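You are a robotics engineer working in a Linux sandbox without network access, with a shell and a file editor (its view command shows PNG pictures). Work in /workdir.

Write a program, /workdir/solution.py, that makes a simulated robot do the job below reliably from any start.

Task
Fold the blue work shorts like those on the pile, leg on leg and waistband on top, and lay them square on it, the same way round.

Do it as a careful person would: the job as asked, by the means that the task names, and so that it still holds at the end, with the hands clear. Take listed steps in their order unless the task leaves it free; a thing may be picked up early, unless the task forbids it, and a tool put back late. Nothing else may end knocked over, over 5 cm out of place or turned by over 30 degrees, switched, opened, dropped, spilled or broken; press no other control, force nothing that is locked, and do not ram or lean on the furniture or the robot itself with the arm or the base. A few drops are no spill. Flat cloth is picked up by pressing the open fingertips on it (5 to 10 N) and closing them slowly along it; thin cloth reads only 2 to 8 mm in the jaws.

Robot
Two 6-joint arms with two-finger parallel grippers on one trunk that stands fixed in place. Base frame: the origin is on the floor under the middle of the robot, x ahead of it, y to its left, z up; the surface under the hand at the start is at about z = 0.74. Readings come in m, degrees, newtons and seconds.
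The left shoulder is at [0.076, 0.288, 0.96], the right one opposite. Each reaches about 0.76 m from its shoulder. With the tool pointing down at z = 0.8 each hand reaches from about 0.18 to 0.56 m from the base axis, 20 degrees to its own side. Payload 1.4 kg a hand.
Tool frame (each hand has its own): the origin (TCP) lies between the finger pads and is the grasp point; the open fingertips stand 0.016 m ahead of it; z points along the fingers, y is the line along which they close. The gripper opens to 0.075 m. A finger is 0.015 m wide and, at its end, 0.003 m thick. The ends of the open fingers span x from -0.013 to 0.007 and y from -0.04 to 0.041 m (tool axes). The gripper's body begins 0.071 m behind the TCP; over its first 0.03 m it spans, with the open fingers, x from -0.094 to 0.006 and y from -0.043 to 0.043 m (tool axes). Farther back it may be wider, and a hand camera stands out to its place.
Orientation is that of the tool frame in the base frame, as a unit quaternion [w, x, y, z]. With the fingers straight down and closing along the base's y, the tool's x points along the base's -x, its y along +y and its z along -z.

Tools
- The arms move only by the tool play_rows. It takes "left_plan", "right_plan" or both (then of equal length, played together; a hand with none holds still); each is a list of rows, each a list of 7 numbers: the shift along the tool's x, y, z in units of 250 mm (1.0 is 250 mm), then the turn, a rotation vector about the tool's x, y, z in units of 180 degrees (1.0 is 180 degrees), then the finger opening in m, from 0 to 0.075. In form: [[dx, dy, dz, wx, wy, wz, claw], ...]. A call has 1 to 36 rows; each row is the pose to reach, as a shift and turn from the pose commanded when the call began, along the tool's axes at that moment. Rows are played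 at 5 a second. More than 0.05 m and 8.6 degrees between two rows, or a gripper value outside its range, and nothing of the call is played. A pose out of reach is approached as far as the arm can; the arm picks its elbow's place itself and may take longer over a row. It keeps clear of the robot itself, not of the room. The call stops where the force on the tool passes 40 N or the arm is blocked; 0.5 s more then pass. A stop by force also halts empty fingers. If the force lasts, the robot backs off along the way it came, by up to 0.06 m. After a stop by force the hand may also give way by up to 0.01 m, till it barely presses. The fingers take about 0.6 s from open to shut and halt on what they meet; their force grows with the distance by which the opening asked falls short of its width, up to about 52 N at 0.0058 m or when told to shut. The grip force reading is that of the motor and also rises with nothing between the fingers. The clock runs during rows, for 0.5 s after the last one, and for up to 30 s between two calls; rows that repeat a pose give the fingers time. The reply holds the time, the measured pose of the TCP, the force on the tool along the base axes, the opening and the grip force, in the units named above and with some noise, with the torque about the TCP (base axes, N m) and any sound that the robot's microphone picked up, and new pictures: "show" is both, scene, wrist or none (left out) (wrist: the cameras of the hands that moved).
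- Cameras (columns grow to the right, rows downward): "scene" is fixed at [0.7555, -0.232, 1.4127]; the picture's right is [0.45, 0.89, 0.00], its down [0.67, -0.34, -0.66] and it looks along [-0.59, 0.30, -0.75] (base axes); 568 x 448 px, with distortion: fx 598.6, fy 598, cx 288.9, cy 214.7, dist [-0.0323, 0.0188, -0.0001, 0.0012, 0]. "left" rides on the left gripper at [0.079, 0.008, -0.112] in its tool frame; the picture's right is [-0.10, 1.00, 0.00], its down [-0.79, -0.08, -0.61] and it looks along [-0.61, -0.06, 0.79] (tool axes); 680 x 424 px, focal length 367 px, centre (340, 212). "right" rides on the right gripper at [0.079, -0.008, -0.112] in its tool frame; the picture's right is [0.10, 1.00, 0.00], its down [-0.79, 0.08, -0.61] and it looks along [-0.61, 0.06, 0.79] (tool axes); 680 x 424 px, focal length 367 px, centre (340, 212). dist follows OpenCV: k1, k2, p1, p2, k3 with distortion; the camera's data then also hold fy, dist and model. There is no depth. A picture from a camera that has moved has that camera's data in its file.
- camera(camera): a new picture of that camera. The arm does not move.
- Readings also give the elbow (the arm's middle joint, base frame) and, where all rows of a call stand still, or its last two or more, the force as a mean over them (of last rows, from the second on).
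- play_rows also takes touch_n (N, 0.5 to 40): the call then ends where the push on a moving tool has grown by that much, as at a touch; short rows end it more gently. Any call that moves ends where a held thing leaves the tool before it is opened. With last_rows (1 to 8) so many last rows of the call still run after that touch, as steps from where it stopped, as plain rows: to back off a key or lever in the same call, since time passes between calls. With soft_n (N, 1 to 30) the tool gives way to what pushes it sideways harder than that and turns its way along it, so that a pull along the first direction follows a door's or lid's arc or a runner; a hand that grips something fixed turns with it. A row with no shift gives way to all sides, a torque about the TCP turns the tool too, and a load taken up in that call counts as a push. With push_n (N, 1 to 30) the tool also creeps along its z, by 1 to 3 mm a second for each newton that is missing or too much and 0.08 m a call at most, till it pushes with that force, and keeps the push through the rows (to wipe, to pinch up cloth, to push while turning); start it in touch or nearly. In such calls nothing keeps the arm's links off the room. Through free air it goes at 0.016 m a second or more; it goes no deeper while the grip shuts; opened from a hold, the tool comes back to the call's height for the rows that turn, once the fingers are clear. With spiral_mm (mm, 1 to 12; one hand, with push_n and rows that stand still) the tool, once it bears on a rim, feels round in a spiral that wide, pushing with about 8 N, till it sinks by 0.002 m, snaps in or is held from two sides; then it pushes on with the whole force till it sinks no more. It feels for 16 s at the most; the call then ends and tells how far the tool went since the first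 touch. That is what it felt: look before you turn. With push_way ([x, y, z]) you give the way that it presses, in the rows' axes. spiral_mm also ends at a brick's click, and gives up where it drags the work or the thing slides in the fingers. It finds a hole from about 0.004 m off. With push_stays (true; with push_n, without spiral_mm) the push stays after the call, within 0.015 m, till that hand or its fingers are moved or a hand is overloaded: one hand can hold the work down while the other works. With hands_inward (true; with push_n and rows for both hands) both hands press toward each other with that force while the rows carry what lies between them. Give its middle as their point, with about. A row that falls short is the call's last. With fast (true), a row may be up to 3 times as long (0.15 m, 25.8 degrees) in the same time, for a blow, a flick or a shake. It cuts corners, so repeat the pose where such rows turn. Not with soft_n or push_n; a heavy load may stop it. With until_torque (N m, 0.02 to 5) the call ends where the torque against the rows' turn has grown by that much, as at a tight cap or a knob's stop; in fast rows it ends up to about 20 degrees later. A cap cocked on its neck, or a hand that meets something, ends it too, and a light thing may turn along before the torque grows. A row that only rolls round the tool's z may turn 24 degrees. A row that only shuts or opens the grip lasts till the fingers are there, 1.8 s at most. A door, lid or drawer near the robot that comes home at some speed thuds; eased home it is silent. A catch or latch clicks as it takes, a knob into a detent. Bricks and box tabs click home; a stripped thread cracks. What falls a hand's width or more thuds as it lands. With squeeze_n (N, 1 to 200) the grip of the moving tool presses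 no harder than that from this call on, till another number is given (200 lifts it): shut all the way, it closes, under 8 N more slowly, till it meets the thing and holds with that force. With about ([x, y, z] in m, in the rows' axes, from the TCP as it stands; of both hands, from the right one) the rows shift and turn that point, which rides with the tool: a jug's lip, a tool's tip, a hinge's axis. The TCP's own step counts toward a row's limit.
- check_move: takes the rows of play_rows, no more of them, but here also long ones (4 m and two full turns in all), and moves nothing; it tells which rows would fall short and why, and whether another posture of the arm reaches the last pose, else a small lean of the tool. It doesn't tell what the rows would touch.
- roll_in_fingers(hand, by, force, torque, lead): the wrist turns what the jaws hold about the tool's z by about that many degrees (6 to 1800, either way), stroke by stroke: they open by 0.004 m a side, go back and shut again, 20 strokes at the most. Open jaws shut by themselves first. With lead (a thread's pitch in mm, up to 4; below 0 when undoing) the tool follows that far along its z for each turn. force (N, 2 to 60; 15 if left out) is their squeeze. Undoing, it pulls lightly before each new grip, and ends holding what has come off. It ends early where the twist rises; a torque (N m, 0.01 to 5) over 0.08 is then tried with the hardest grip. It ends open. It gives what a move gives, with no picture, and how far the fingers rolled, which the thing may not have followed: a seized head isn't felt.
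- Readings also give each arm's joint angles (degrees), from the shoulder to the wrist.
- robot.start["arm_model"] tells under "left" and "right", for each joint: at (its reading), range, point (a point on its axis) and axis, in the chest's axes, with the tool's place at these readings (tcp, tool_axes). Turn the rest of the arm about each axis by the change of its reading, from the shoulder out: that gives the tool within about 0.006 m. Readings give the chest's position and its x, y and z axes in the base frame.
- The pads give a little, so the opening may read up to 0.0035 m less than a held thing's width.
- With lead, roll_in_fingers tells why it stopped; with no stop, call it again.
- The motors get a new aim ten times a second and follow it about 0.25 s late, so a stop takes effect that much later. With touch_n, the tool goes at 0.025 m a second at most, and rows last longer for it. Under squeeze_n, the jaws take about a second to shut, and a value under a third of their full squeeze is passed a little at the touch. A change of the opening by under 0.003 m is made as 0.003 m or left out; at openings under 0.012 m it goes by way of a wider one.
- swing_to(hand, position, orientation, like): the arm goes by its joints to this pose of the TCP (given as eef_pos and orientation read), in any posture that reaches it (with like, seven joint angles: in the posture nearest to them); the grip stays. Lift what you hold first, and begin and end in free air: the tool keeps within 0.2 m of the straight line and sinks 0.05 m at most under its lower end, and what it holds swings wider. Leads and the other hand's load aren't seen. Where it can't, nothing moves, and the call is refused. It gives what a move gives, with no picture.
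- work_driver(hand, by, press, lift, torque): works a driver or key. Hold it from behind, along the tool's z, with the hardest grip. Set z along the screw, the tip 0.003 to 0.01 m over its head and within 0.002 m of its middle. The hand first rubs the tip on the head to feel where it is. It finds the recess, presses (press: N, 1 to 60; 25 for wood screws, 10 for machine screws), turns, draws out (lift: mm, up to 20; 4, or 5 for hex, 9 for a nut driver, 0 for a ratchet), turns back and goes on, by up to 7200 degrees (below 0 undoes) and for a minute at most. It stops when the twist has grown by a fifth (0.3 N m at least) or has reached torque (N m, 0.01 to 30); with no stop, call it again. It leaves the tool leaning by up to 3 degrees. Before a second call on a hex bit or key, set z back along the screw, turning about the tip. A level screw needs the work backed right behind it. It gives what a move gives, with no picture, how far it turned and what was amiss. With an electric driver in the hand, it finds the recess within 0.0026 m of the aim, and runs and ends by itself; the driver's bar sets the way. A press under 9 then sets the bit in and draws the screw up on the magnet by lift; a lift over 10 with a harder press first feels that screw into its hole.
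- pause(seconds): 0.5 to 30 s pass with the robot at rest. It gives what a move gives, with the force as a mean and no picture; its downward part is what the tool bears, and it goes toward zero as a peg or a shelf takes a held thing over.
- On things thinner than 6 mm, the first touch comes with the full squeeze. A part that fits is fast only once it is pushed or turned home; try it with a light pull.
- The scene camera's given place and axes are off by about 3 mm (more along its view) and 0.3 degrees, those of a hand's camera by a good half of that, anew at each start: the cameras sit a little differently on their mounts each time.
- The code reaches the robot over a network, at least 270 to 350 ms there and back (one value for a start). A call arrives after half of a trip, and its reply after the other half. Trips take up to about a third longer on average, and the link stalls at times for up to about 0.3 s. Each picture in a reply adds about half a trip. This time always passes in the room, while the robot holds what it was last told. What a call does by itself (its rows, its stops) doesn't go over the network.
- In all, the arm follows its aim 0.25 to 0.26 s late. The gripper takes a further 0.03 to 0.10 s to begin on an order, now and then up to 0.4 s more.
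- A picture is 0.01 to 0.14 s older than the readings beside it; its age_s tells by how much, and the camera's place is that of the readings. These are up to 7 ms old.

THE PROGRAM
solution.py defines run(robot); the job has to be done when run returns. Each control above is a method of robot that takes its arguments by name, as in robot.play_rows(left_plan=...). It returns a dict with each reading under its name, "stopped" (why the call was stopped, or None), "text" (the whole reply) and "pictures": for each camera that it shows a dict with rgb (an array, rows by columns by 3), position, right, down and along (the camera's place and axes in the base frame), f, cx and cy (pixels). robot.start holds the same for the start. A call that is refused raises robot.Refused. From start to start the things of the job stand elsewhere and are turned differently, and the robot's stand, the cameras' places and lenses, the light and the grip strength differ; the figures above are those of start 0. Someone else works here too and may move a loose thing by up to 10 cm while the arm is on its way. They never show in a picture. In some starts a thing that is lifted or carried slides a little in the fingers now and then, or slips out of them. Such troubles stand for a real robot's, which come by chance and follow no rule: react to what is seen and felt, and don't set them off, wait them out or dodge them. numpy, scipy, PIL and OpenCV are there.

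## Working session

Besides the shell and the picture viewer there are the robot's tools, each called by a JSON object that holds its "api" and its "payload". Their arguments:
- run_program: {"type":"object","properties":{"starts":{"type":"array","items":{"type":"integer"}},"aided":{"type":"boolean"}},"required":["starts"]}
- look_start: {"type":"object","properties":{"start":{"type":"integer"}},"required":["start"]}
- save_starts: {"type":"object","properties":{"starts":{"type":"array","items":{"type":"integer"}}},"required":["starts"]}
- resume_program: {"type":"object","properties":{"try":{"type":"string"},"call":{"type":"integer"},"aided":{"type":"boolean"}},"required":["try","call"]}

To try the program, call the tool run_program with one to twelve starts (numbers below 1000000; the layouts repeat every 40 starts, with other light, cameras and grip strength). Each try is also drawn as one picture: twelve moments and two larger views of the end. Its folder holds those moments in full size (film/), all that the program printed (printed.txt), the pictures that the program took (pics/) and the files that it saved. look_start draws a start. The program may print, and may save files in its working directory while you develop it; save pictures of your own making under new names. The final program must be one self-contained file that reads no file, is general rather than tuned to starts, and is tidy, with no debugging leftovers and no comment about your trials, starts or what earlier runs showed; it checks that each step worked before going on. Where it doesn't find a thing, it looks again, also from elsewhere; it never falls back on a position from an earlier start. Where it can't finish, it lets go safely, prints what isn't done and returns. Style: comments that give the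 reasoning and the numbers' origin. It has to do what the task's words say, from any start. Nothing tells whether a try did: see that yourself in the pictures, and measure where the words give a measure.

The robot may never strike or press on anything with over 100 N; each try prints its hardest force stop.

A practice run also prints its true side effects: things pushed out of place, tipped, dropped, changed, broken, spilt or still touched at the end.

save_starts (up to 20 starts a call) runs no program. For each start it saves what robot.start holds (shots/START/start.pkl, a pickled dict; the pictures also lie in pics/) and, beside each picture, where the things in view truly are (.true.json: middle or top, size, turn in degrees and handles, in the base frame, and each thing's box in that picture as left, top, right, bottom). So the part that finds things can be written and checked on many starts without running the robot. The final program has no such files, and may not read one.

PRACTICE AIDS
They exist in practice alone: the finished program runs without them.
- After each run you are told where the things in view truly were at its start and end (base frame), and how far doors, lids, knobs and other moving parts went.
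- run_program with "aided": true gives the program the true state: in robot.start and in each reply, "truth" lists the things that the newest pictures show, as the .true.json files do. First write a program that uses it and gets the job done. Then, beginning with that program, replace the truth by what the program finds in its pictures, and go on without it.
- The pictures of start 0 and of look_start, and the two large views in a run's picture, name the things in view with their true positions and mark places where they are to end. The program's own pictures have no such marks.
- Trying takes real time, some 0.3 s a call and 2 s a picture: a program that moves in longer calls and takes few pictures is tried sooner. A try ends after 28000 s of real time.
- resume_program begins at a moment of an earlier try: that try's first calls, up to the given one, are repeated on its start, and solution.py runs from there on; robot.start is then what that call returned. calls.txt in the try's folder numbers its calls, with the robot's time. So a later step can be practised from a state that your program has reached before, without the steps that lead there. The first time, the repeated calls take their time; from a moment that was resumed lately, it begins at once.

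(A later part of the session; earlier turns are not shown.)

```bash
cd /workdir; ls runs | tail -15; cat runs/044_start1087/printed.txt; cat runs/044_start1087/calls.txt | cut -c1-200; ls runs/044_start1087/pics runs/044_start1087/film
```

```text
043_start1075
043_start1076
043_start115
044_start1084
044_start1085
044_start1086
044_start1087
044_start1088
044_start1089
044_start1090
044_start1091
044_start1092
044_start1093
044_start1094
044_start1095
Trouble while flattening the waistband: the pictures do not show the folded pair.
Giving up: the pictures show no stage of the folding to go on from.
Not done: flattening the waistband, sliding the pair to the pile, laying it on the pile, smoothing its top, getting it square.
1 2.2 s play_rows
2 5.7 s play_rows
3 9.0 s play_rows
4 12.1 s play_rows
5 18.1 s play_rows
6 20.9 s play_rows
7 23.8 s play_rows
8 25.7 s play_rows
9 28.3 s play_rows
10 30.9 s play_rows
11 32.8 s play_rows
12 36.8 s play_rows
13 39.1 s play_rows
14 42.6 s play_rows
15 45.4 s play_rows
16 46.8 s play_rows
17 49.7 s play_rows
18 58.1 s play_rows
19 59.9 s play_rows
20 62.0 s play_rows
21 67.7 s play_rows
22 70.5 s play_rows
23 74.6 s play_rows
24 78.2 s play_rows
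25 82.3 s play_rows
26 84.1 s play_rows
27 88.2 s play_rows
28 91.2 s play_rows
29 94.0 s play_rows
30 97.8 s play_rows
31 100.7 s play_rows
32 103.0 s play_rows
33 105.2 s play_rows
34 108.2 s play_rows
35 110.9 s play_rows
36 113.3 s play_rows
37 116.0 s play_rows
38 117.2 s play_rows
39 122.0 s play_rows
40 124.2 s play_rows
41 126.5 s play_rows
42 129.8 s play_rows
43 132.4 s play_rows
44 139.4 s play_rows
45 146.5 s play_rows
46 154.9 s play_rows
runs/044_start1087/film:
00_0s.png
01_12s.png
02_24s.png
03_37s.png
04_50s.png
05_68s.png
06_82s.png
07_94s.png
08_108s.png
09_124s.png
10_139s.png
11_155s.png

runs/044_start1087/pics:
000_left.json
000_left.png
000_right.json
000_right.png
000_scene.json
000_scene.png
001_left.json
001_left.png
001_right.json
001_right.png
002_left.json
002_left.png
002_right.json
002_right.png
004_left.json
004_left.png
004_right.json
004_right.png
005_left.json
005_left.png
005_right.json
005_right.png
009_left.json
009_left.png
009_right.json
009_right.png
012_left.json
012_left.png
020_left.json
020_left.png
020_right.json
020_right.png
023_left.json
023_left.png
033_left.json
033_left.png
033_right.json
033_right.png
045_left.json
045_left.png
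045_right.json
045_right.png
048_left.json
048_left.png
055_right.json
055_right.png
059_left.json
059_left.png
059_right.json
059_right.png
061_left.json
061_left.png
061_right.json
061_right.png
063_left.json
063_left.png
063_right.json
063_right.png
065_left.json
065_left.png
065_right.json
065_right.png
```

```bash
cd /workdir/d4; cat p4_steps.py
```

```text
# ---------------------------------------------------------------- skills

# Out of the way: 0.2 m above the table, each hand on its own side.
PARKED = {hand: Way(vec(0.3, 0.36 * side, 0.95), pointing_down(-65 * side, 3), 0.0)
          for hand, side in SIDE.items()}

# Pinched cloth lies double in the jaws and reads about 2 mm a layer; empty jaws read 0.
# These are the least readings for a grip on one layer and on a whole folded edge.
ONE_LAYER, ALL_LAYERS = 0.0012, 0.0048


def resting(place, axes, gap, height):
    """The fingertips' middle when their lowest edge is at a height above the table."""
    return vec(place[0], place[1], TABLE + height + 0.01 * abs(axes[2, 0]) + gap / 2 * abs(axes[2, 1]))


def reach(bot, hand, tip, axes, gap=None, heading=None):
    return Way(tip, bot.arms[hand].reaching(tip, axes, heading), gap)


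def viewpoint(bot, hand, place, heading, tilt=0.0, height=0.34):
    """The pose that puts a hand's camera over a place; shut fingers hide least.

    Views that measure keep the hand upright or leaning back: leaning out by some 20 degrees,
    it may point degrees away from where the calibration has it.
    """
    axes = pointing_down(heading, tilt)
    return reach(bot, hand, vec(place[0], place[1], TABLE + height) - axes @ bot.lens[hand], axes, 0.0)


def look_from_both_sides(bot, place, back=0.065, height=0.34):
    """Two views that face each other. The cameras look 38 degrees ahead, so they stand off."""
    return bot.travel(look=True, **{
        hand: viewpoint(bot, hand, place + vec(-back, side * 0.27, 0), -78 * side, 0, height)
        for hand, side in SIDE.items()})


def look_down(bot, place, swing=70):
    """Two steep views by the right hand, turned so that its fingers hide different parts.

    From above, an error in the height of a thick thing hardly shifts its outline.
    """
    arm, views = bot.arms["right"], []
    bearing, now = arm.bearing(place), heading_of(-bot.goal["right"].axes[:, 0])
    inward = min(0.05, arm.distance(place) - 0.28)
    for heading in sorted((bearing - swing, bearing + swing), key=lambda h: abs(h - now)):
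        spot = place - inward * toward(bearing) - 0.1 * toward(heading)
        views += bot.travel(look=True, right=viewpoint(bot, "right", spot, heading, -22, 0.43))
    return views


def pinch(bot, hand, thing, place, axes, gap, shift, force, depth, least, lift=0.03, edge=None):
    """Press the open fingertips on the cloth, shut them along it, and lift.

    The thing (outline and frame) is checked once more from just above, as it may have been
    moved meanwhile; where millimetres count, the place follows an edge as seen from there.
    With a shift of half the gap while the jaws shut, one finger stands still and the other
    rakes the edge up to it. Depth is the cloth's thickness.
    """
    press, (outline, frame) = up(-force), thing
    views = bot.travel(look=True, **{hand: Way(resting(place, axes, gap, depth + 0.06), axes, gap)})
    if conflict(views, outline, frame) > 0.3:   # lenient, as so near a view holds little of the outline
        raise Failed("the cloth is no longer where it was seen")
    if edge:
        place = fit(views, edge, frame).placed(frame.local(place))
    bot.move(0.02, **{hand: [Way(resting(place, axes, gap, depth + 0.022)),
                             Way(resting(place, axes, gap, depth)), Way(force=press), Way()]})
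    for _ in range(3):
        done = 1 - bot.gap(hand) / gap
        ways = [Way(resting(place + k * shift, axes, gap * (1 - k), depth), axes, gap * (1 - k), press)
                for k in np.arange(1, 9) / 8 if k > done + 0.05 or k == 1]
        try:
            bot.move(**{hand: ways + [Way()]})
            break
        except Failed:      # cloth that shifts between the closing jaws stops the call as a lost hold
            continue
    bot.move(0.02, **{hand: [Way(gap=0.0, force=ZERO), Way(bot.goal[hand].tip + up(lift))]})
    if bot.gap(hand) < least:
        raise Failed(f"the pinch holds only {1000 * bot.gap(hand):.1f} mm of cloth")


def carry(bot, hand, ways, step=0.03):
    """Move held cloth, at 0.15 m a second so that it does not billow, and check the hold."""
    bot.move(step, **{hand: ways})
    if bot.gap(hand) < ONE_LAYER:
        raise Failed("the cloth slipped out of the fingers")


def gliding(bot, hand, start, end, heading, turn, gap, force, height):
    """A pose above the cloth, and waypoints that press on it, slide it along and rise again.

    The fingertips grip the cloth better than the table does, whose drag is about 0.3 of
    the press. Open fingertips are two points, so they turn the cloth with them too.
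    """
    along = (end - start) / (np.linalg.norm(end - start) + 0.005)
    ways = []
    for k in np.linspace(0, 1, 4):
        place, facing = start + k * (end - start), heading + k * turn
        farthest = resting(place, np.eye(3), 0, height + 0.03) + 0.01 * toward(facing)
        axes = bot.arms[hand].reaching(farthest, pointing_down(facing), facing)
        ways.append(Way(resting(place, axes, gap, height), axes, gap, up(-force) + 0.3 * force * along))
    first, last = ways[0], ways[-1]
    above = first._replace(tip=first.tip + up(0.06), force=ZERO)
    return above, ([Way(first.tip), Way(force=up(-force))] + ways
                   + [Way(force=up(-force)), Way(force=ZERO), Way(last.tip + up(0.06))])


def glide(bot, hand, start, end, turn=0.0, gap=0.07, force=10, height=0.008):
    heading = bot.arms[hand].bearing((start + end) / 2) - turn / 2
    above, ways = gliding(bot, hand, start, end, heading, turn, gap, force, height)
    bot.travel(**{hand: above})
    bot.move(0.025, **{hand: ways})


def let_go(bot):
    """Lower whatever is held, open, and take both hands up and aside."""
    for hand in HANDS:
        tip, axes, gap, _ = bot.goal[hand]
        ways = []
        if gap < 0.02 and bot.gap(hand) > ONE_LAYER:
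            tip = vec(tip[0], tip[1], min(tip[2], TABLE + 0.06))
            ways += [reach(bot, hand, tip, axes)._replace(force=ZERO), Way(gap=0.04), Way()]
        if tip[2] < TABLE + 0.12:
            ways += [Way(force=ZERO), reach(bot, hand, vec(tip[0], tip[1], TABLE + 0.12), axes)]
        if ways:
            bot.move(0.03, **{hand: ways})
    bot.travel(**PARKED)


# ---------------------------------------------------------------- steps

class Job:
    """What is known so far."""

    def __init__(self):
        self.shorts = None      # the frame that the shorts would have if they were unfolded
        self.folds = 0          # how many folds have been lifted: waist, leg, waistband
        self.pile = None        # the frame of the pile's top pair
        self.outlook = None     # how the pile was looked at
        self.before = None      # those views, without the new pair on it
        self.undone = set()     # what fell short without stopping the work

    @property
    def pair(self):
        return self.shorts.at(*FOLD)

    @pair.setter
    def pair(self, frame):
        self.shorts = frame.at(*-FOLD)


def survey(bot, job):
    """Find the flat shorts, and calibrate the arms on them from three unlike poses each."""
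    def roughly(views):
        return search(views, FLAT, Frame((0.22, 0), 0), 0.24, 30, 0.03)     # anywhere within reach

    views = list(bot.first_views)
    for nearer in (0.0, 0.03, 0.05):
        middle = roughly(views)(0.25, 0)[1] / 2
        views = [] if nearer else views
        for x, y, z, heading, tilt in ((0.22, 0.22, 0.985, 0, -8), (0.42, 0.28, 0.955, -75, 0),
                                       (0.5, 0.22, 0.865, -10, 8)):
            views += bot.move(look=True, **{
                hand: [reach(bot, hand, vec(x, middle + side * (y - nearer), z + nearer / 2),
                             pointing_down(side * heading, tilt), 0.075)] for hand, side in SIDE.items()})
        flat, errors = calibrate(views, roughly(views))
        if support(views, FLAT, flat) > 0.8:    # between them, the views see nearly all of the outline
            for hand in HANDS:
                bot.arms[hand].error = errors[hand]
                bot.goal[hand] = Way(*bot.fingertips(hand), 0.075, ZERO)
            job.shorts = flat
            return
    raise Failed("the pictures do not show the flat shorts")


def slide_to_left_hand(bot, job):
    """Slide the shorts, with both hands, to where the left hand reaches both hems' corners.

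    The waistband then lies just inside the table's near edge. The left hand, which pulls,
    goes 12 mm farther, so that the cloth between the hands stays taut.
    """
    goal = Frame((0.19, 0.185), np.clip(job.shorts.heading, -8, 8) - 3)
    for _ in range(3):
        if np.linalg.norm(job.shorts.origin - goal.origin) > 0.05:
            above, ways = {}, {}
            for hand, spot, force, lead in (("left", (0.22, 0.2), 9, 0.012), ("right", (0.23, -0.13), 8, 0.0)):
                start, end = job.shorts(*spot), goal(*spot) + lead * goal.v
                first, last = bot.arms[hand].bearing(start), bot.arms[hand].bearing(end)
                above[hand], ways[hand] = gliding(bot, hand, start, end, first, last - first, 0.05, force, 0.004)
            if conflict(bot.travel(look=True, **above), FLAT, job.shorts) > 0.2:
                raise Failed("the shorts are no longer where they were seen")
            job.shorts = goal
            bot.move(0.025, **ways)
        views = bot.travel(look=True, left=Way(goal(0.03, 0.15, 0.23), pointing_down(0, -6), 0.0),
                           right=Way(goal(0.06, -0.25, 0.23), pointing_down(25, -4), 0.0))
        job.shorts = expect("the waist", views, WAIST, locate(views, FLAT, job.shorts), 0, 0)
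        if np.linalg.norm(job.shorts.origin - goal.origin) <= 0.05:
            return
    raise Failed("the shorts do not slide")


def fold_waist(bot, job):
    """Lay the waistband's left end on its right end.

    The end (v = 0.197) is raked 40 mm inward, so the grip lies about 0.155 m from the
    middle. On an arc flatter than a circle the cloth stays slack and drags nothing along.
    As the inner layer of the next fold this half would peep out by 1 cm, so it is laid on
    turned by 2 degrees about the crotch, which puts the end 12 mm farther out.
    """
    waist = job.shorts
    gap, axes = 0.04, pointing_down(waist.heading, -20)     # leaning back keeps the wrist off the trunk
    bot.travel(right=Way(vec(0.33, -0.25, 0.95), pointing_down(35)))
    pinch(bot, "left", (WAIST, waist), waist(0.022, 0.177), axes, gap, -gap / 2 * waist.v, 8, 0.003, ONE_LAYER)
    job.folds, radius = 1, 0.152
    arc = [waist(0.022 - 0.015 * k, radius * np.cos(k * np.pi) - 0.018 * k, 0.014 + 0.7 * radius * np.sin(k * np.pi))
           for k in np.arange(1, 7) / 6]
    carry(bot, "left", [reach(bot, "left", tip, axes, heading=-90) for tip in arc])

    # Leaving outward, low over the cloth, strokes the raked end flat again.
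    tip, out = arc[-1], -waist.v
    axes = bot.arms["left"].reaching(tip + 0.05 * out + up(0.05), axes, -90)
    bot.move(0.025, left=[Way(tip + 0.012 * out, gap=0.03), Way(), Way(tip + 0.05 * out + up(0.004), axes),
                          Way(tip + 0.05 * out + up(0.07))])


def fold_leg(bot, job):
    """Lay the left hem's outer corner on the right one's."""
    waist, gap, inset = job.shorts, 0.045, 0.03

    # Folding the waist swings the left leg toward the robot by about 53 degrees.
    guess = waist.at(0.2, 0.245, 53).at(-LENGTH, -HEM_WIDTH)
    views = bot.travel(look=True, left=Way(guess(0.44, 0.28, 0.13), pointing_down(guess.heading), 0.075),
                       right=viewpoint(bot, "right", waist(0.2, -0.41), waist.heading + 80))
    corner = expect("the left hem's corner", views[:1], HEM_CORNER, guess, 0.1, 25)
    job.shorts = leg = expect("the right leg", views[1:], LEGS, waist, 0.1, 15)
    bot.travel(right=PARKED["right"])
    pinch(bot, "left", (HEM_CORNER, corner), corner(LENGTH - inset, HEM_WIDTH - gap / 2),
          pointing_down(corner.heading), gap, ZERO, 12, 0.002, ONE_LAYER)
    job.folds = 2

    # The way arches over the crotch, so the leg hangs slack until it is spread at the end.
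    # The pinch has gathered a gap's width of cloth; 8 mm more make up for the slack, and
    # the half's turn about the crotch moves the corner 12 mm ahead and 5 mm inward.
    start = resting(bot.goal["left"].tip, np.eye(3), 0, 0.014)
    end = leg(LENGTH - inset + 0.012, -HEM_WIDTH + gap - 0.008 + 0.005, 0.014)
    middle, top = (start + end) / 2, waist(0.27, -0.03, 0.16)
    job.undone.add("spreading the upper leg")   # if dropped, it may lie crumpled inside the outline, unseen
    carry(bot, "left", [
        reach(bot, "left", middle + (start - middle) * np.cos(k * np.pi) + (top - middle) * np.sin(k * np.pi),
              pointing_down(corner.heading + (leg.heading - corner.heading) * min(1, 1.3 * k)))
        for k in np.arange(1, 9) / 8], 0.035)
    job.undone.remove("spreading the upper leg")
    clear = end - 0.03 * leg.v + vec(-0.012, 0, 0.004)
    bot.move(0.025, left=[Way(end - 0.008 * leg.v, gap=0.03), Way(),
                          reach(bot, "left", clear, pointing_down(leg.heading)), Way(clear + vec(-0.03, 0.02, 0.07))])
    job.shorts = expect("leg on leg", look_from_both_sides(bot, leg(0.26, -0.14)), HALF, leg)


def smooth_hem(bot, job):
    """Brush the upper leg outward over its side seam, too lightly to move the lower one."""
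    for start, end in (((0.43, -0.24), (0.455, -0.34)), ((0.33, -0.235), (0.335, -0.325))):
        glide(bot, "right", job.shorts(*start), job.shorts(*end), gap=0.0, force=0.5)
    bot.travel(right=PARKED["right"])


def fold_band(bot, job):
    """Carry the waistband over the legs, to where it lies in the pairs on the pile."""
    # The hand must stand beyond x = 0.26 m to close along the shorts, so they go ahead a little.
    half = job.shorts
    ahead = max(0.01, 0.26 - half(0, -0.1)[0])
    glide(bot, "left", half(0.3, -0.14), half(0.3 + ahead, -0.14), gap=0.05, force=8)
    job.shorts = half.at(ahead, 0)
    views = look_from_both_sides(bot, job.shorts(0.2, -0.13))
    job.shorts = half = expect("leg on leg", views, HALF, job.shorts)
    band = fit(views, BAND, half)

    # The near finger rakes both layers of the band up to the far one, which stands 80 mm
    # from the edge. Lifted high and drawn back, the cloth hangs square below the hand, and
    # the hems, 0.4 m of cloth ahead, slide in within reach.
    gap, held, high = 0.07, 0.08, 0.2
    axes = pointing_down(half.heading - 90)
    place = band(held - gap / 2, -0.11)
    across = half.local(place)[1]
    back = (0.25 - half(0, across)[0]) / half.u[0]
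    aside = across + 0.14 * (0.14 - back)       # slightly leftward, or the legs would swing round
    legs = half.at(back + 0.4 - held - LENGTH, 0.02)
    bot.travel(right=viewpoint(bot, "right", legs(0.23, -0.47), legs.heading + 90, 0, 0.37))
    pinch(bot, "left", (BAND, band), place, axes, gap, gap / 2 * half.u, 16, 0.004, ALL_LAYERS, 0.04)
    job.shorts, job.folds = legs, 3

    def through(frame, points):
        return [reach(bot, "left", frame(u, v, z), lean(tilt, frame.heading) @ axes, heading=frame.heading)
                for u, v, z, tilt in points]

    carry(bot, "left", through(half, [(held + 0.02, across, 0.7 * high, 0),
                                      (min(held, back + 0.05), (across + aside) / 2, high, 0), (back, aside, high, 0)]))
    views = bot.move(look=True, right=[Way()])
    if not borne_out(views, LEGS, locate(views, LEGS, legs, 0.08)):
        views += bot.travel(look=True, right=viewpoint(bot, "right", legs(0.33, -0.42), legs.heading + 20, -5, 0.4))
    job.shorts = legs = expect("the hems", views, LEGS, legs, 0.08)

    # Where the band lands decides where the fold forms: 68 mm beyond the hems, as on the pile.
    land, v = LENGTH + 0.068 - held, -0.097
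    carry(bot, "left", through(legs, [(land - 0.2, v, 0.97 * high, 0), (land - 0.1, v, 0.8 * high, -5),
                                      (land - 0.03, v, 0.45 * high, -10), (land, v, 0.03, -15)]))
    opened, lifted = through(legs, [(land + 0.01, v, 0.028, -10), (land + 0.01, v, 0.1, 0)])
    bot.move(0.02, left=[opened._replace(gap=0.035), Way(), lifted])


def unroll_band(bot, job):
    """Turn out the band, which the pinch has left rolled up, and see that it lies flat.

    The shut fingers, leaning 25 degrees, skim the pair at 16 mm, just over its four layers.
    They catch only the roll and tip it forward. If they drag the whole pair along instead,
    it is slid back, and the next stroke runs 5 mm higher.
    """
    def look():
        views = look_from_both_sides(bot, job.pair(*MIDDLE))    # a rolled band hides more of the outline
        job.pair = expect("the folded pair", views, PAIR_WITHOUT_BAND, job.pair, 0.18, 30, least=0.5)
        return views

    lip = np.array([[(0.232, v, 0.015) for v in np.arange(-0.16, -0.025, 0.005)]])  # along a flat band's middle
    look()
    home, spare = job.pair, 0.0
    for across in (-0.1, -0.06, -0.14):
        pair = job.pair
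        axes = lean(25, pair.heading) @ pointing_down(pair.heading - 90)
        ways = [reach(bot, "left", pair(u, across, z + spare), axes, 0.0, pair.heading)
                for u, z in ((0.06, 0.1), (0.07, 0.017), (0.17, 0.016), (0.28, 0.022), (0.28, 0.09))]
        bot.travel(left=ways[0])
        bot.move(0.02, left=ways[1:])
        flat = np.mean(evidence(look(), job.pair.placed(lip)) < 0) < 0.1
        if np.linalg.norm(job.pair.origin - home.origin) > 0.04:
            start, turn = job.pair(0.06, -0.15), home.heading - job.pair.heading
            job.pair, spare = home, spare + 0.005
            glide(bot, "left", start, home(0.06, -0.15), turn)
            look()
        if flat:        # a pat closes the band's open end
            return glide(bot, "left", job.pair(0.24, -0.13), job.pair(0.24, -0.13), gap=0.075, force=3)
    job.undone.add("getting the waistband quite flat")


def find_pile(bot, job):
    """Search the table's right end, and measure the pile from views that are centred on it.

    The spots cover what the right hand reaches there. A partial fit, of 0.3 of the outline
    or more, centres the next look; with less the search goes on to the next spot.
    """
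    for spot in ((0.4, -0.52), (0.45, -0.68), (0.35, -0.38)):
        pile = Frame(spot, 0).at(*-MIDDLE)
        for swing in (70, 70, 50):
            job.outlook = pile(*MIDDLE), swing
            job.before = look_down(bot, *job.outlook)
            pile = locate(job.before, PILE, pile, 0.18, 30)
            seen = support(job.before, PILE, pile)
            if seen > 0.65 and np.linalg.norm(pile(*MIDDLE) - job.outlook[0]) < 0.08:
                # The outline is that of the whole stack; its top pair lies 8 mm and 2.3 degrees off it.
                job.pile = Frame(pile(*MIDDLE + (0.008, -0.001)), pile.heading + 2.3).at(*-MIDDLE)
                return
            if seen < 0.3:
                break
    raise Failed("the pictures do not show the pile")


# Drawn by its near right corner, the pair trails behind the hand like a cart with a 0.19 m
# shaft. The way below, in the pile's frame, ends with a straight stretch just long enough
# to swing it square, and needs less reach than a pull along the pile's diagonal would.
CORNER_START = (0.205, 0.07, 35)   # beside the pile, 7 cm clear of it: u, v and the pair's turn
CORNER_VIA = (0.262, -0.104)
CORNER_END = (0.019, -0.261)      # the pinch gathers 50 mm of the edge, which unrolls toward u = 0


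def line_up(bot, job):
    """Slide the folded pair to its starting place beside the pile."""
    bot.travel(left=PARKED["left"])
    find_pile(bot, job)

    # The pinch needs a nearly upright hand, which reaches 0.49 m: by a far pile the pair starts nearer.
    u, v, turn = CORNER_START
    nearer = np.clip(bot.arms["right"].distance(job.pile(u, v)) - 0.49, 0, 0.04)
    goal = job.pile.at(u - nearer, v, turn).at(0, 0.279)
    for _ in range(3):
        # Pressed near its centre of weight it follows the hand, less up to 16 mm and 8 % of the
        # turn, as the cloth gives; on its way it also swings left by 7 degrees a metre.
        start, end = job.pair(0.09, -0.15), goal(0.09, -0.15)
        lag = (end - start) * 0.016 / max(np.linalg.norm(end - start), 0.16)
        turn, job.pair = goal.heading - job.pair.heading, goal
        glide(bot, "right", start, end + lag, 1.08 * turn - 7 * np.linalg.norm(end - start))
        views = look_down(bot, goal(*MIDDLE))
        job.pair = locate(views, PAIR, goal)
        if support(views, PAIR, job.pair) < 0.5 or conflict(views, PAIR, job.pair) > 0.2:
            job.pair = goal
            raise Failed("the pictures do not show the folded pair beside the pile")
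        if conflict(views, PILE, job.pile) > 0.3:
            raise Failed("the pile is no longer where it was seen")
        # Roughly is enough here: the pull starts from where the pair is seen and swings it square.
        if np.linalg.norm(job.pair(*MIDDLE) - goal(*MIDDLE)) < 0.03 and abs(job.pair.heading - goal.heading) < 10:
            return
    raise Failed("the folded pair does not slide")


def pull_onto_pile(bot, job):
    """Pinch all layers at the near right corner and draw the pair onto the pile."""
    pair, pile, span = job.pair, job.pile, 0.06

    # The near finger stands on the table, 8 mm off the fold; the far one rakes toward it.
    # A lean of 10 degrees raises that one by the thickness of the pressed pair.
    place = pair(span / 2 - 0.008, -0.251)
    axes = lean(10, pair.heading) @ pointing_down(pair.heading - 88)
    axes = bot.arms["right"].reaching(place + up(0.06), axes, pair.heading)
    pinch(bot, "right", (PAIR_WITHOUT_BAND, pair), place, axes, span / -axes[2, 2], -span / 2 * pair.u,
          10, 0.002, ALL_LAYERS, edge=NEAR_CORNER)

    # A pair that starts nearer swings farther round; a bow in the last stretch makes up for it.
    via, end, turned = pile(*CORNER_VIA), pile(*CORNER_END, 0.05), pair.heading - pile.heading
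    nearer = CORNER_START[0] - pile.local(pair(0, -0.279))[0]
    bow = via + 0.6 * (end - via) + 0.28 * nearer * toward(pile.heading - 55)

    # At 85 mm the corner clears the pile; lifted much higher, the hem would hang and tuck under.
    # The fingers lean along the cloth, so that it leaves them without a kink.
    for place, height, turn, tilt in ((bot.goal["right"].tip, 0.085, turned, 30), (via, 0.085, turned, 30),
                                      (bow, 0.08, 0.3 * turned, 30), (end, 0.05, 0, 15)):
        axes = lean(tilt, pile.heading + turn) @ pointing_down(pile.heading + turn - 85)
        carry(bot, "right", [reach(bot, "right", vec(place[0], place[1], TABLE + height), axes)])

    # The cloth's drag holds the soft arm back by 1 to 3 cm; the reading tells by how much.
    end = end + (end - bot.fingertips("right")[0]) * (1, 1, 0)
    carry(bot, "right", [reach(bot, "right", end, axes)])

    # Backing out before rising lays the gathered edge down instead of lifting it.
    opened, drawn, lifted = (reach(bot, "right", end - by * pile.u + up(z), axes, 0.035)
                             for by, z in ((0.01, 0.004), (0.045, 0.01), (0.045, 0.08)))
    bot.move(0.02, right=[opened, Way(), drawn, lifted])


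def smooth_top(bot, job):
    """Stroke the top layer toward the waistband, as the pinch has drawn it back by about 1 cm.

    Under 4 N it follows a third of the stroke while the layers below stay. The pile and the
    pressed pair stand 39 mm high.
    """
    glide(bot, "right", job.pile(0.195, -0.155), job.pile(0.227, -0.149), gap=0.0, force=4, height=0.039)


def check_result(bot, job):
    """Compare the pile's outline with what it was: the task allows 2.5 cm at the edges."""
    views = look_down(bot, *job.outlook)
    top = fit(views, ON_PILE, job.pile, (0.05, 0.04, 0.03, 0.02, 0.015, 0.012, 0.012), job.before)
    if not borne_out(views, ON_PILE, top, 0.5):     # part of the border is that of the lower pairs
        raise Failed("the pictures do not show the pair on the pile")
    edges = job.pile.local(top.placed(np.c_[PAIR.points, PAIR.foot]))[:, :2]
    off = np.abs(np.r_[edges.min(0) - PAIR.points.min(0), edges.max(0) - PAIR.points.max(0)]).max()
    if off > 0.025:
        raise Failed(f"the pair lies {100 * off:.1f} cm off the pile's edges")


# ---------------------------------------------------------------- the job

STEPS = ((survey, "finding the shorts"),
         (slide_to_left_hand, "sliding them within reach"),
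         (fold_waist, "folding the waist"),
         (fold_leg, "laying leg on leg"),
         (smooth_hem, "smoothing the hem"),
         (fold_band, "folding the waistband over"),
         (unroll_band, "flattening the waistband"),
         (line_up, "sliding the pair to the pile"),
         (pull_onto_pile, "laying it on the pile"),
         (smooth_top, "smoothing its top"),
         (check_result, "getting it square"))

# How the shorts can lie between steps: the folds, the outline, its place in the shorts' frame, and
# the first and the last of the steps that can go on from there. The least specific comes last.
STAGES = ((3, PAIR_WITHOUT_BAND, FOLD, 6, 7), (2, HALF, ZERO[:2], 4, 5), (0, FLAT, ZERO[:2], 1, 1),
          (1, WAIST_FOLDED, ZERO[:2], 3, 3))


def take_stock(bot, job, failed):
    """After a failed step, look from up to six places how the shorts lie; gives the next step."""
    if job.shorts is None:
        return failed
    views = []
    for back, height in ((0.065, 0.36), (0.15, 0.4), (0.0, 0.3)):
        views += look_from_both_sides(bot, job.shorts(0.33, -0.12), back, height)
        best = 0.3, job.shorts      # a likelier fit than this centres the next look
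        for folds, outline, place, first, last in STAGES:
            if folds > job.folds:   # with their left half behind a hand, flat shorts look folded
                continue
            frame = locate(views, outline, job.shorts.at(*place), 0.18, 45)
            if borne_out(views, outline, frame):
                job.shorts, job.folds = frame.at(*-place), folds
                return int(np.clip(failed, first, last))
            best = max(best, (merit(views, outline, frame), frame.at(*-place)), key=lambda pair: pair[0])
        job.shorts = best[1]
    raise Failed("the pictures show no stage of the folding to go on from")


def finish(bot):
    """Clear the hands. A move that is stopped backs off by itself, so it is worth repeating."""
    for _ in range(3):
        try:
            return let_go(bot)
        except Failed as trouble:
            print(f"Trouble while clearing the hands: {trouble}.")


def run(robot):
    """Take the steps in turn. After a failure, let go, look afresh and go on, four times at most."""
    bot, job, step, retries = Bot(robot), Job(), 0, 4
    while step < len(STEPS):
        action, name = STEPS[step]
        try:
            action(bot, job)
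            step += 1
        except Failed as trouble:
            print(f"Trouble while {name}: {trouble}.")
            if action in (smooth_top, check_result) or retries == 0:
                break       # a pair that lies on the pile cannot be pinched without the one below
            retries -= 1
            finish(bot)
            try:
                step = take_stock(bot, job, step)
            except Failed as trouble:
                print(f"Giving up: {trouble}.")
                break
    finish(bot)
    undone = sorted(job.undone) + [name for _, name in STEPS[step:]]
    print(f"Not done: {', '.join(undone)}." if undone else "The shorts are folded and lie square on the pile.")
```

```bash
cd /workdir; ls runs/044_start1087; python3 - <<'E'
from PIL import Image
import glob
fs=['020_left','020_right','033_left','033_right','045_left','045_right','048_left','055_right','059_left','059_right','061_left','061_right']
W,H=680,424
im=Image.new('RGB',(W*3,H*4))
for i,f in enumerate(fs):
    im.paste(Image.open(f'runs/044_start1087/pics/{f}.png'),((i%3)*W,(i//3)*H))
im.save('pics/m.jpg',quality=85)
E
```

```text
calls.txt
film
film.png
pics
printed.txt
solution.py
```

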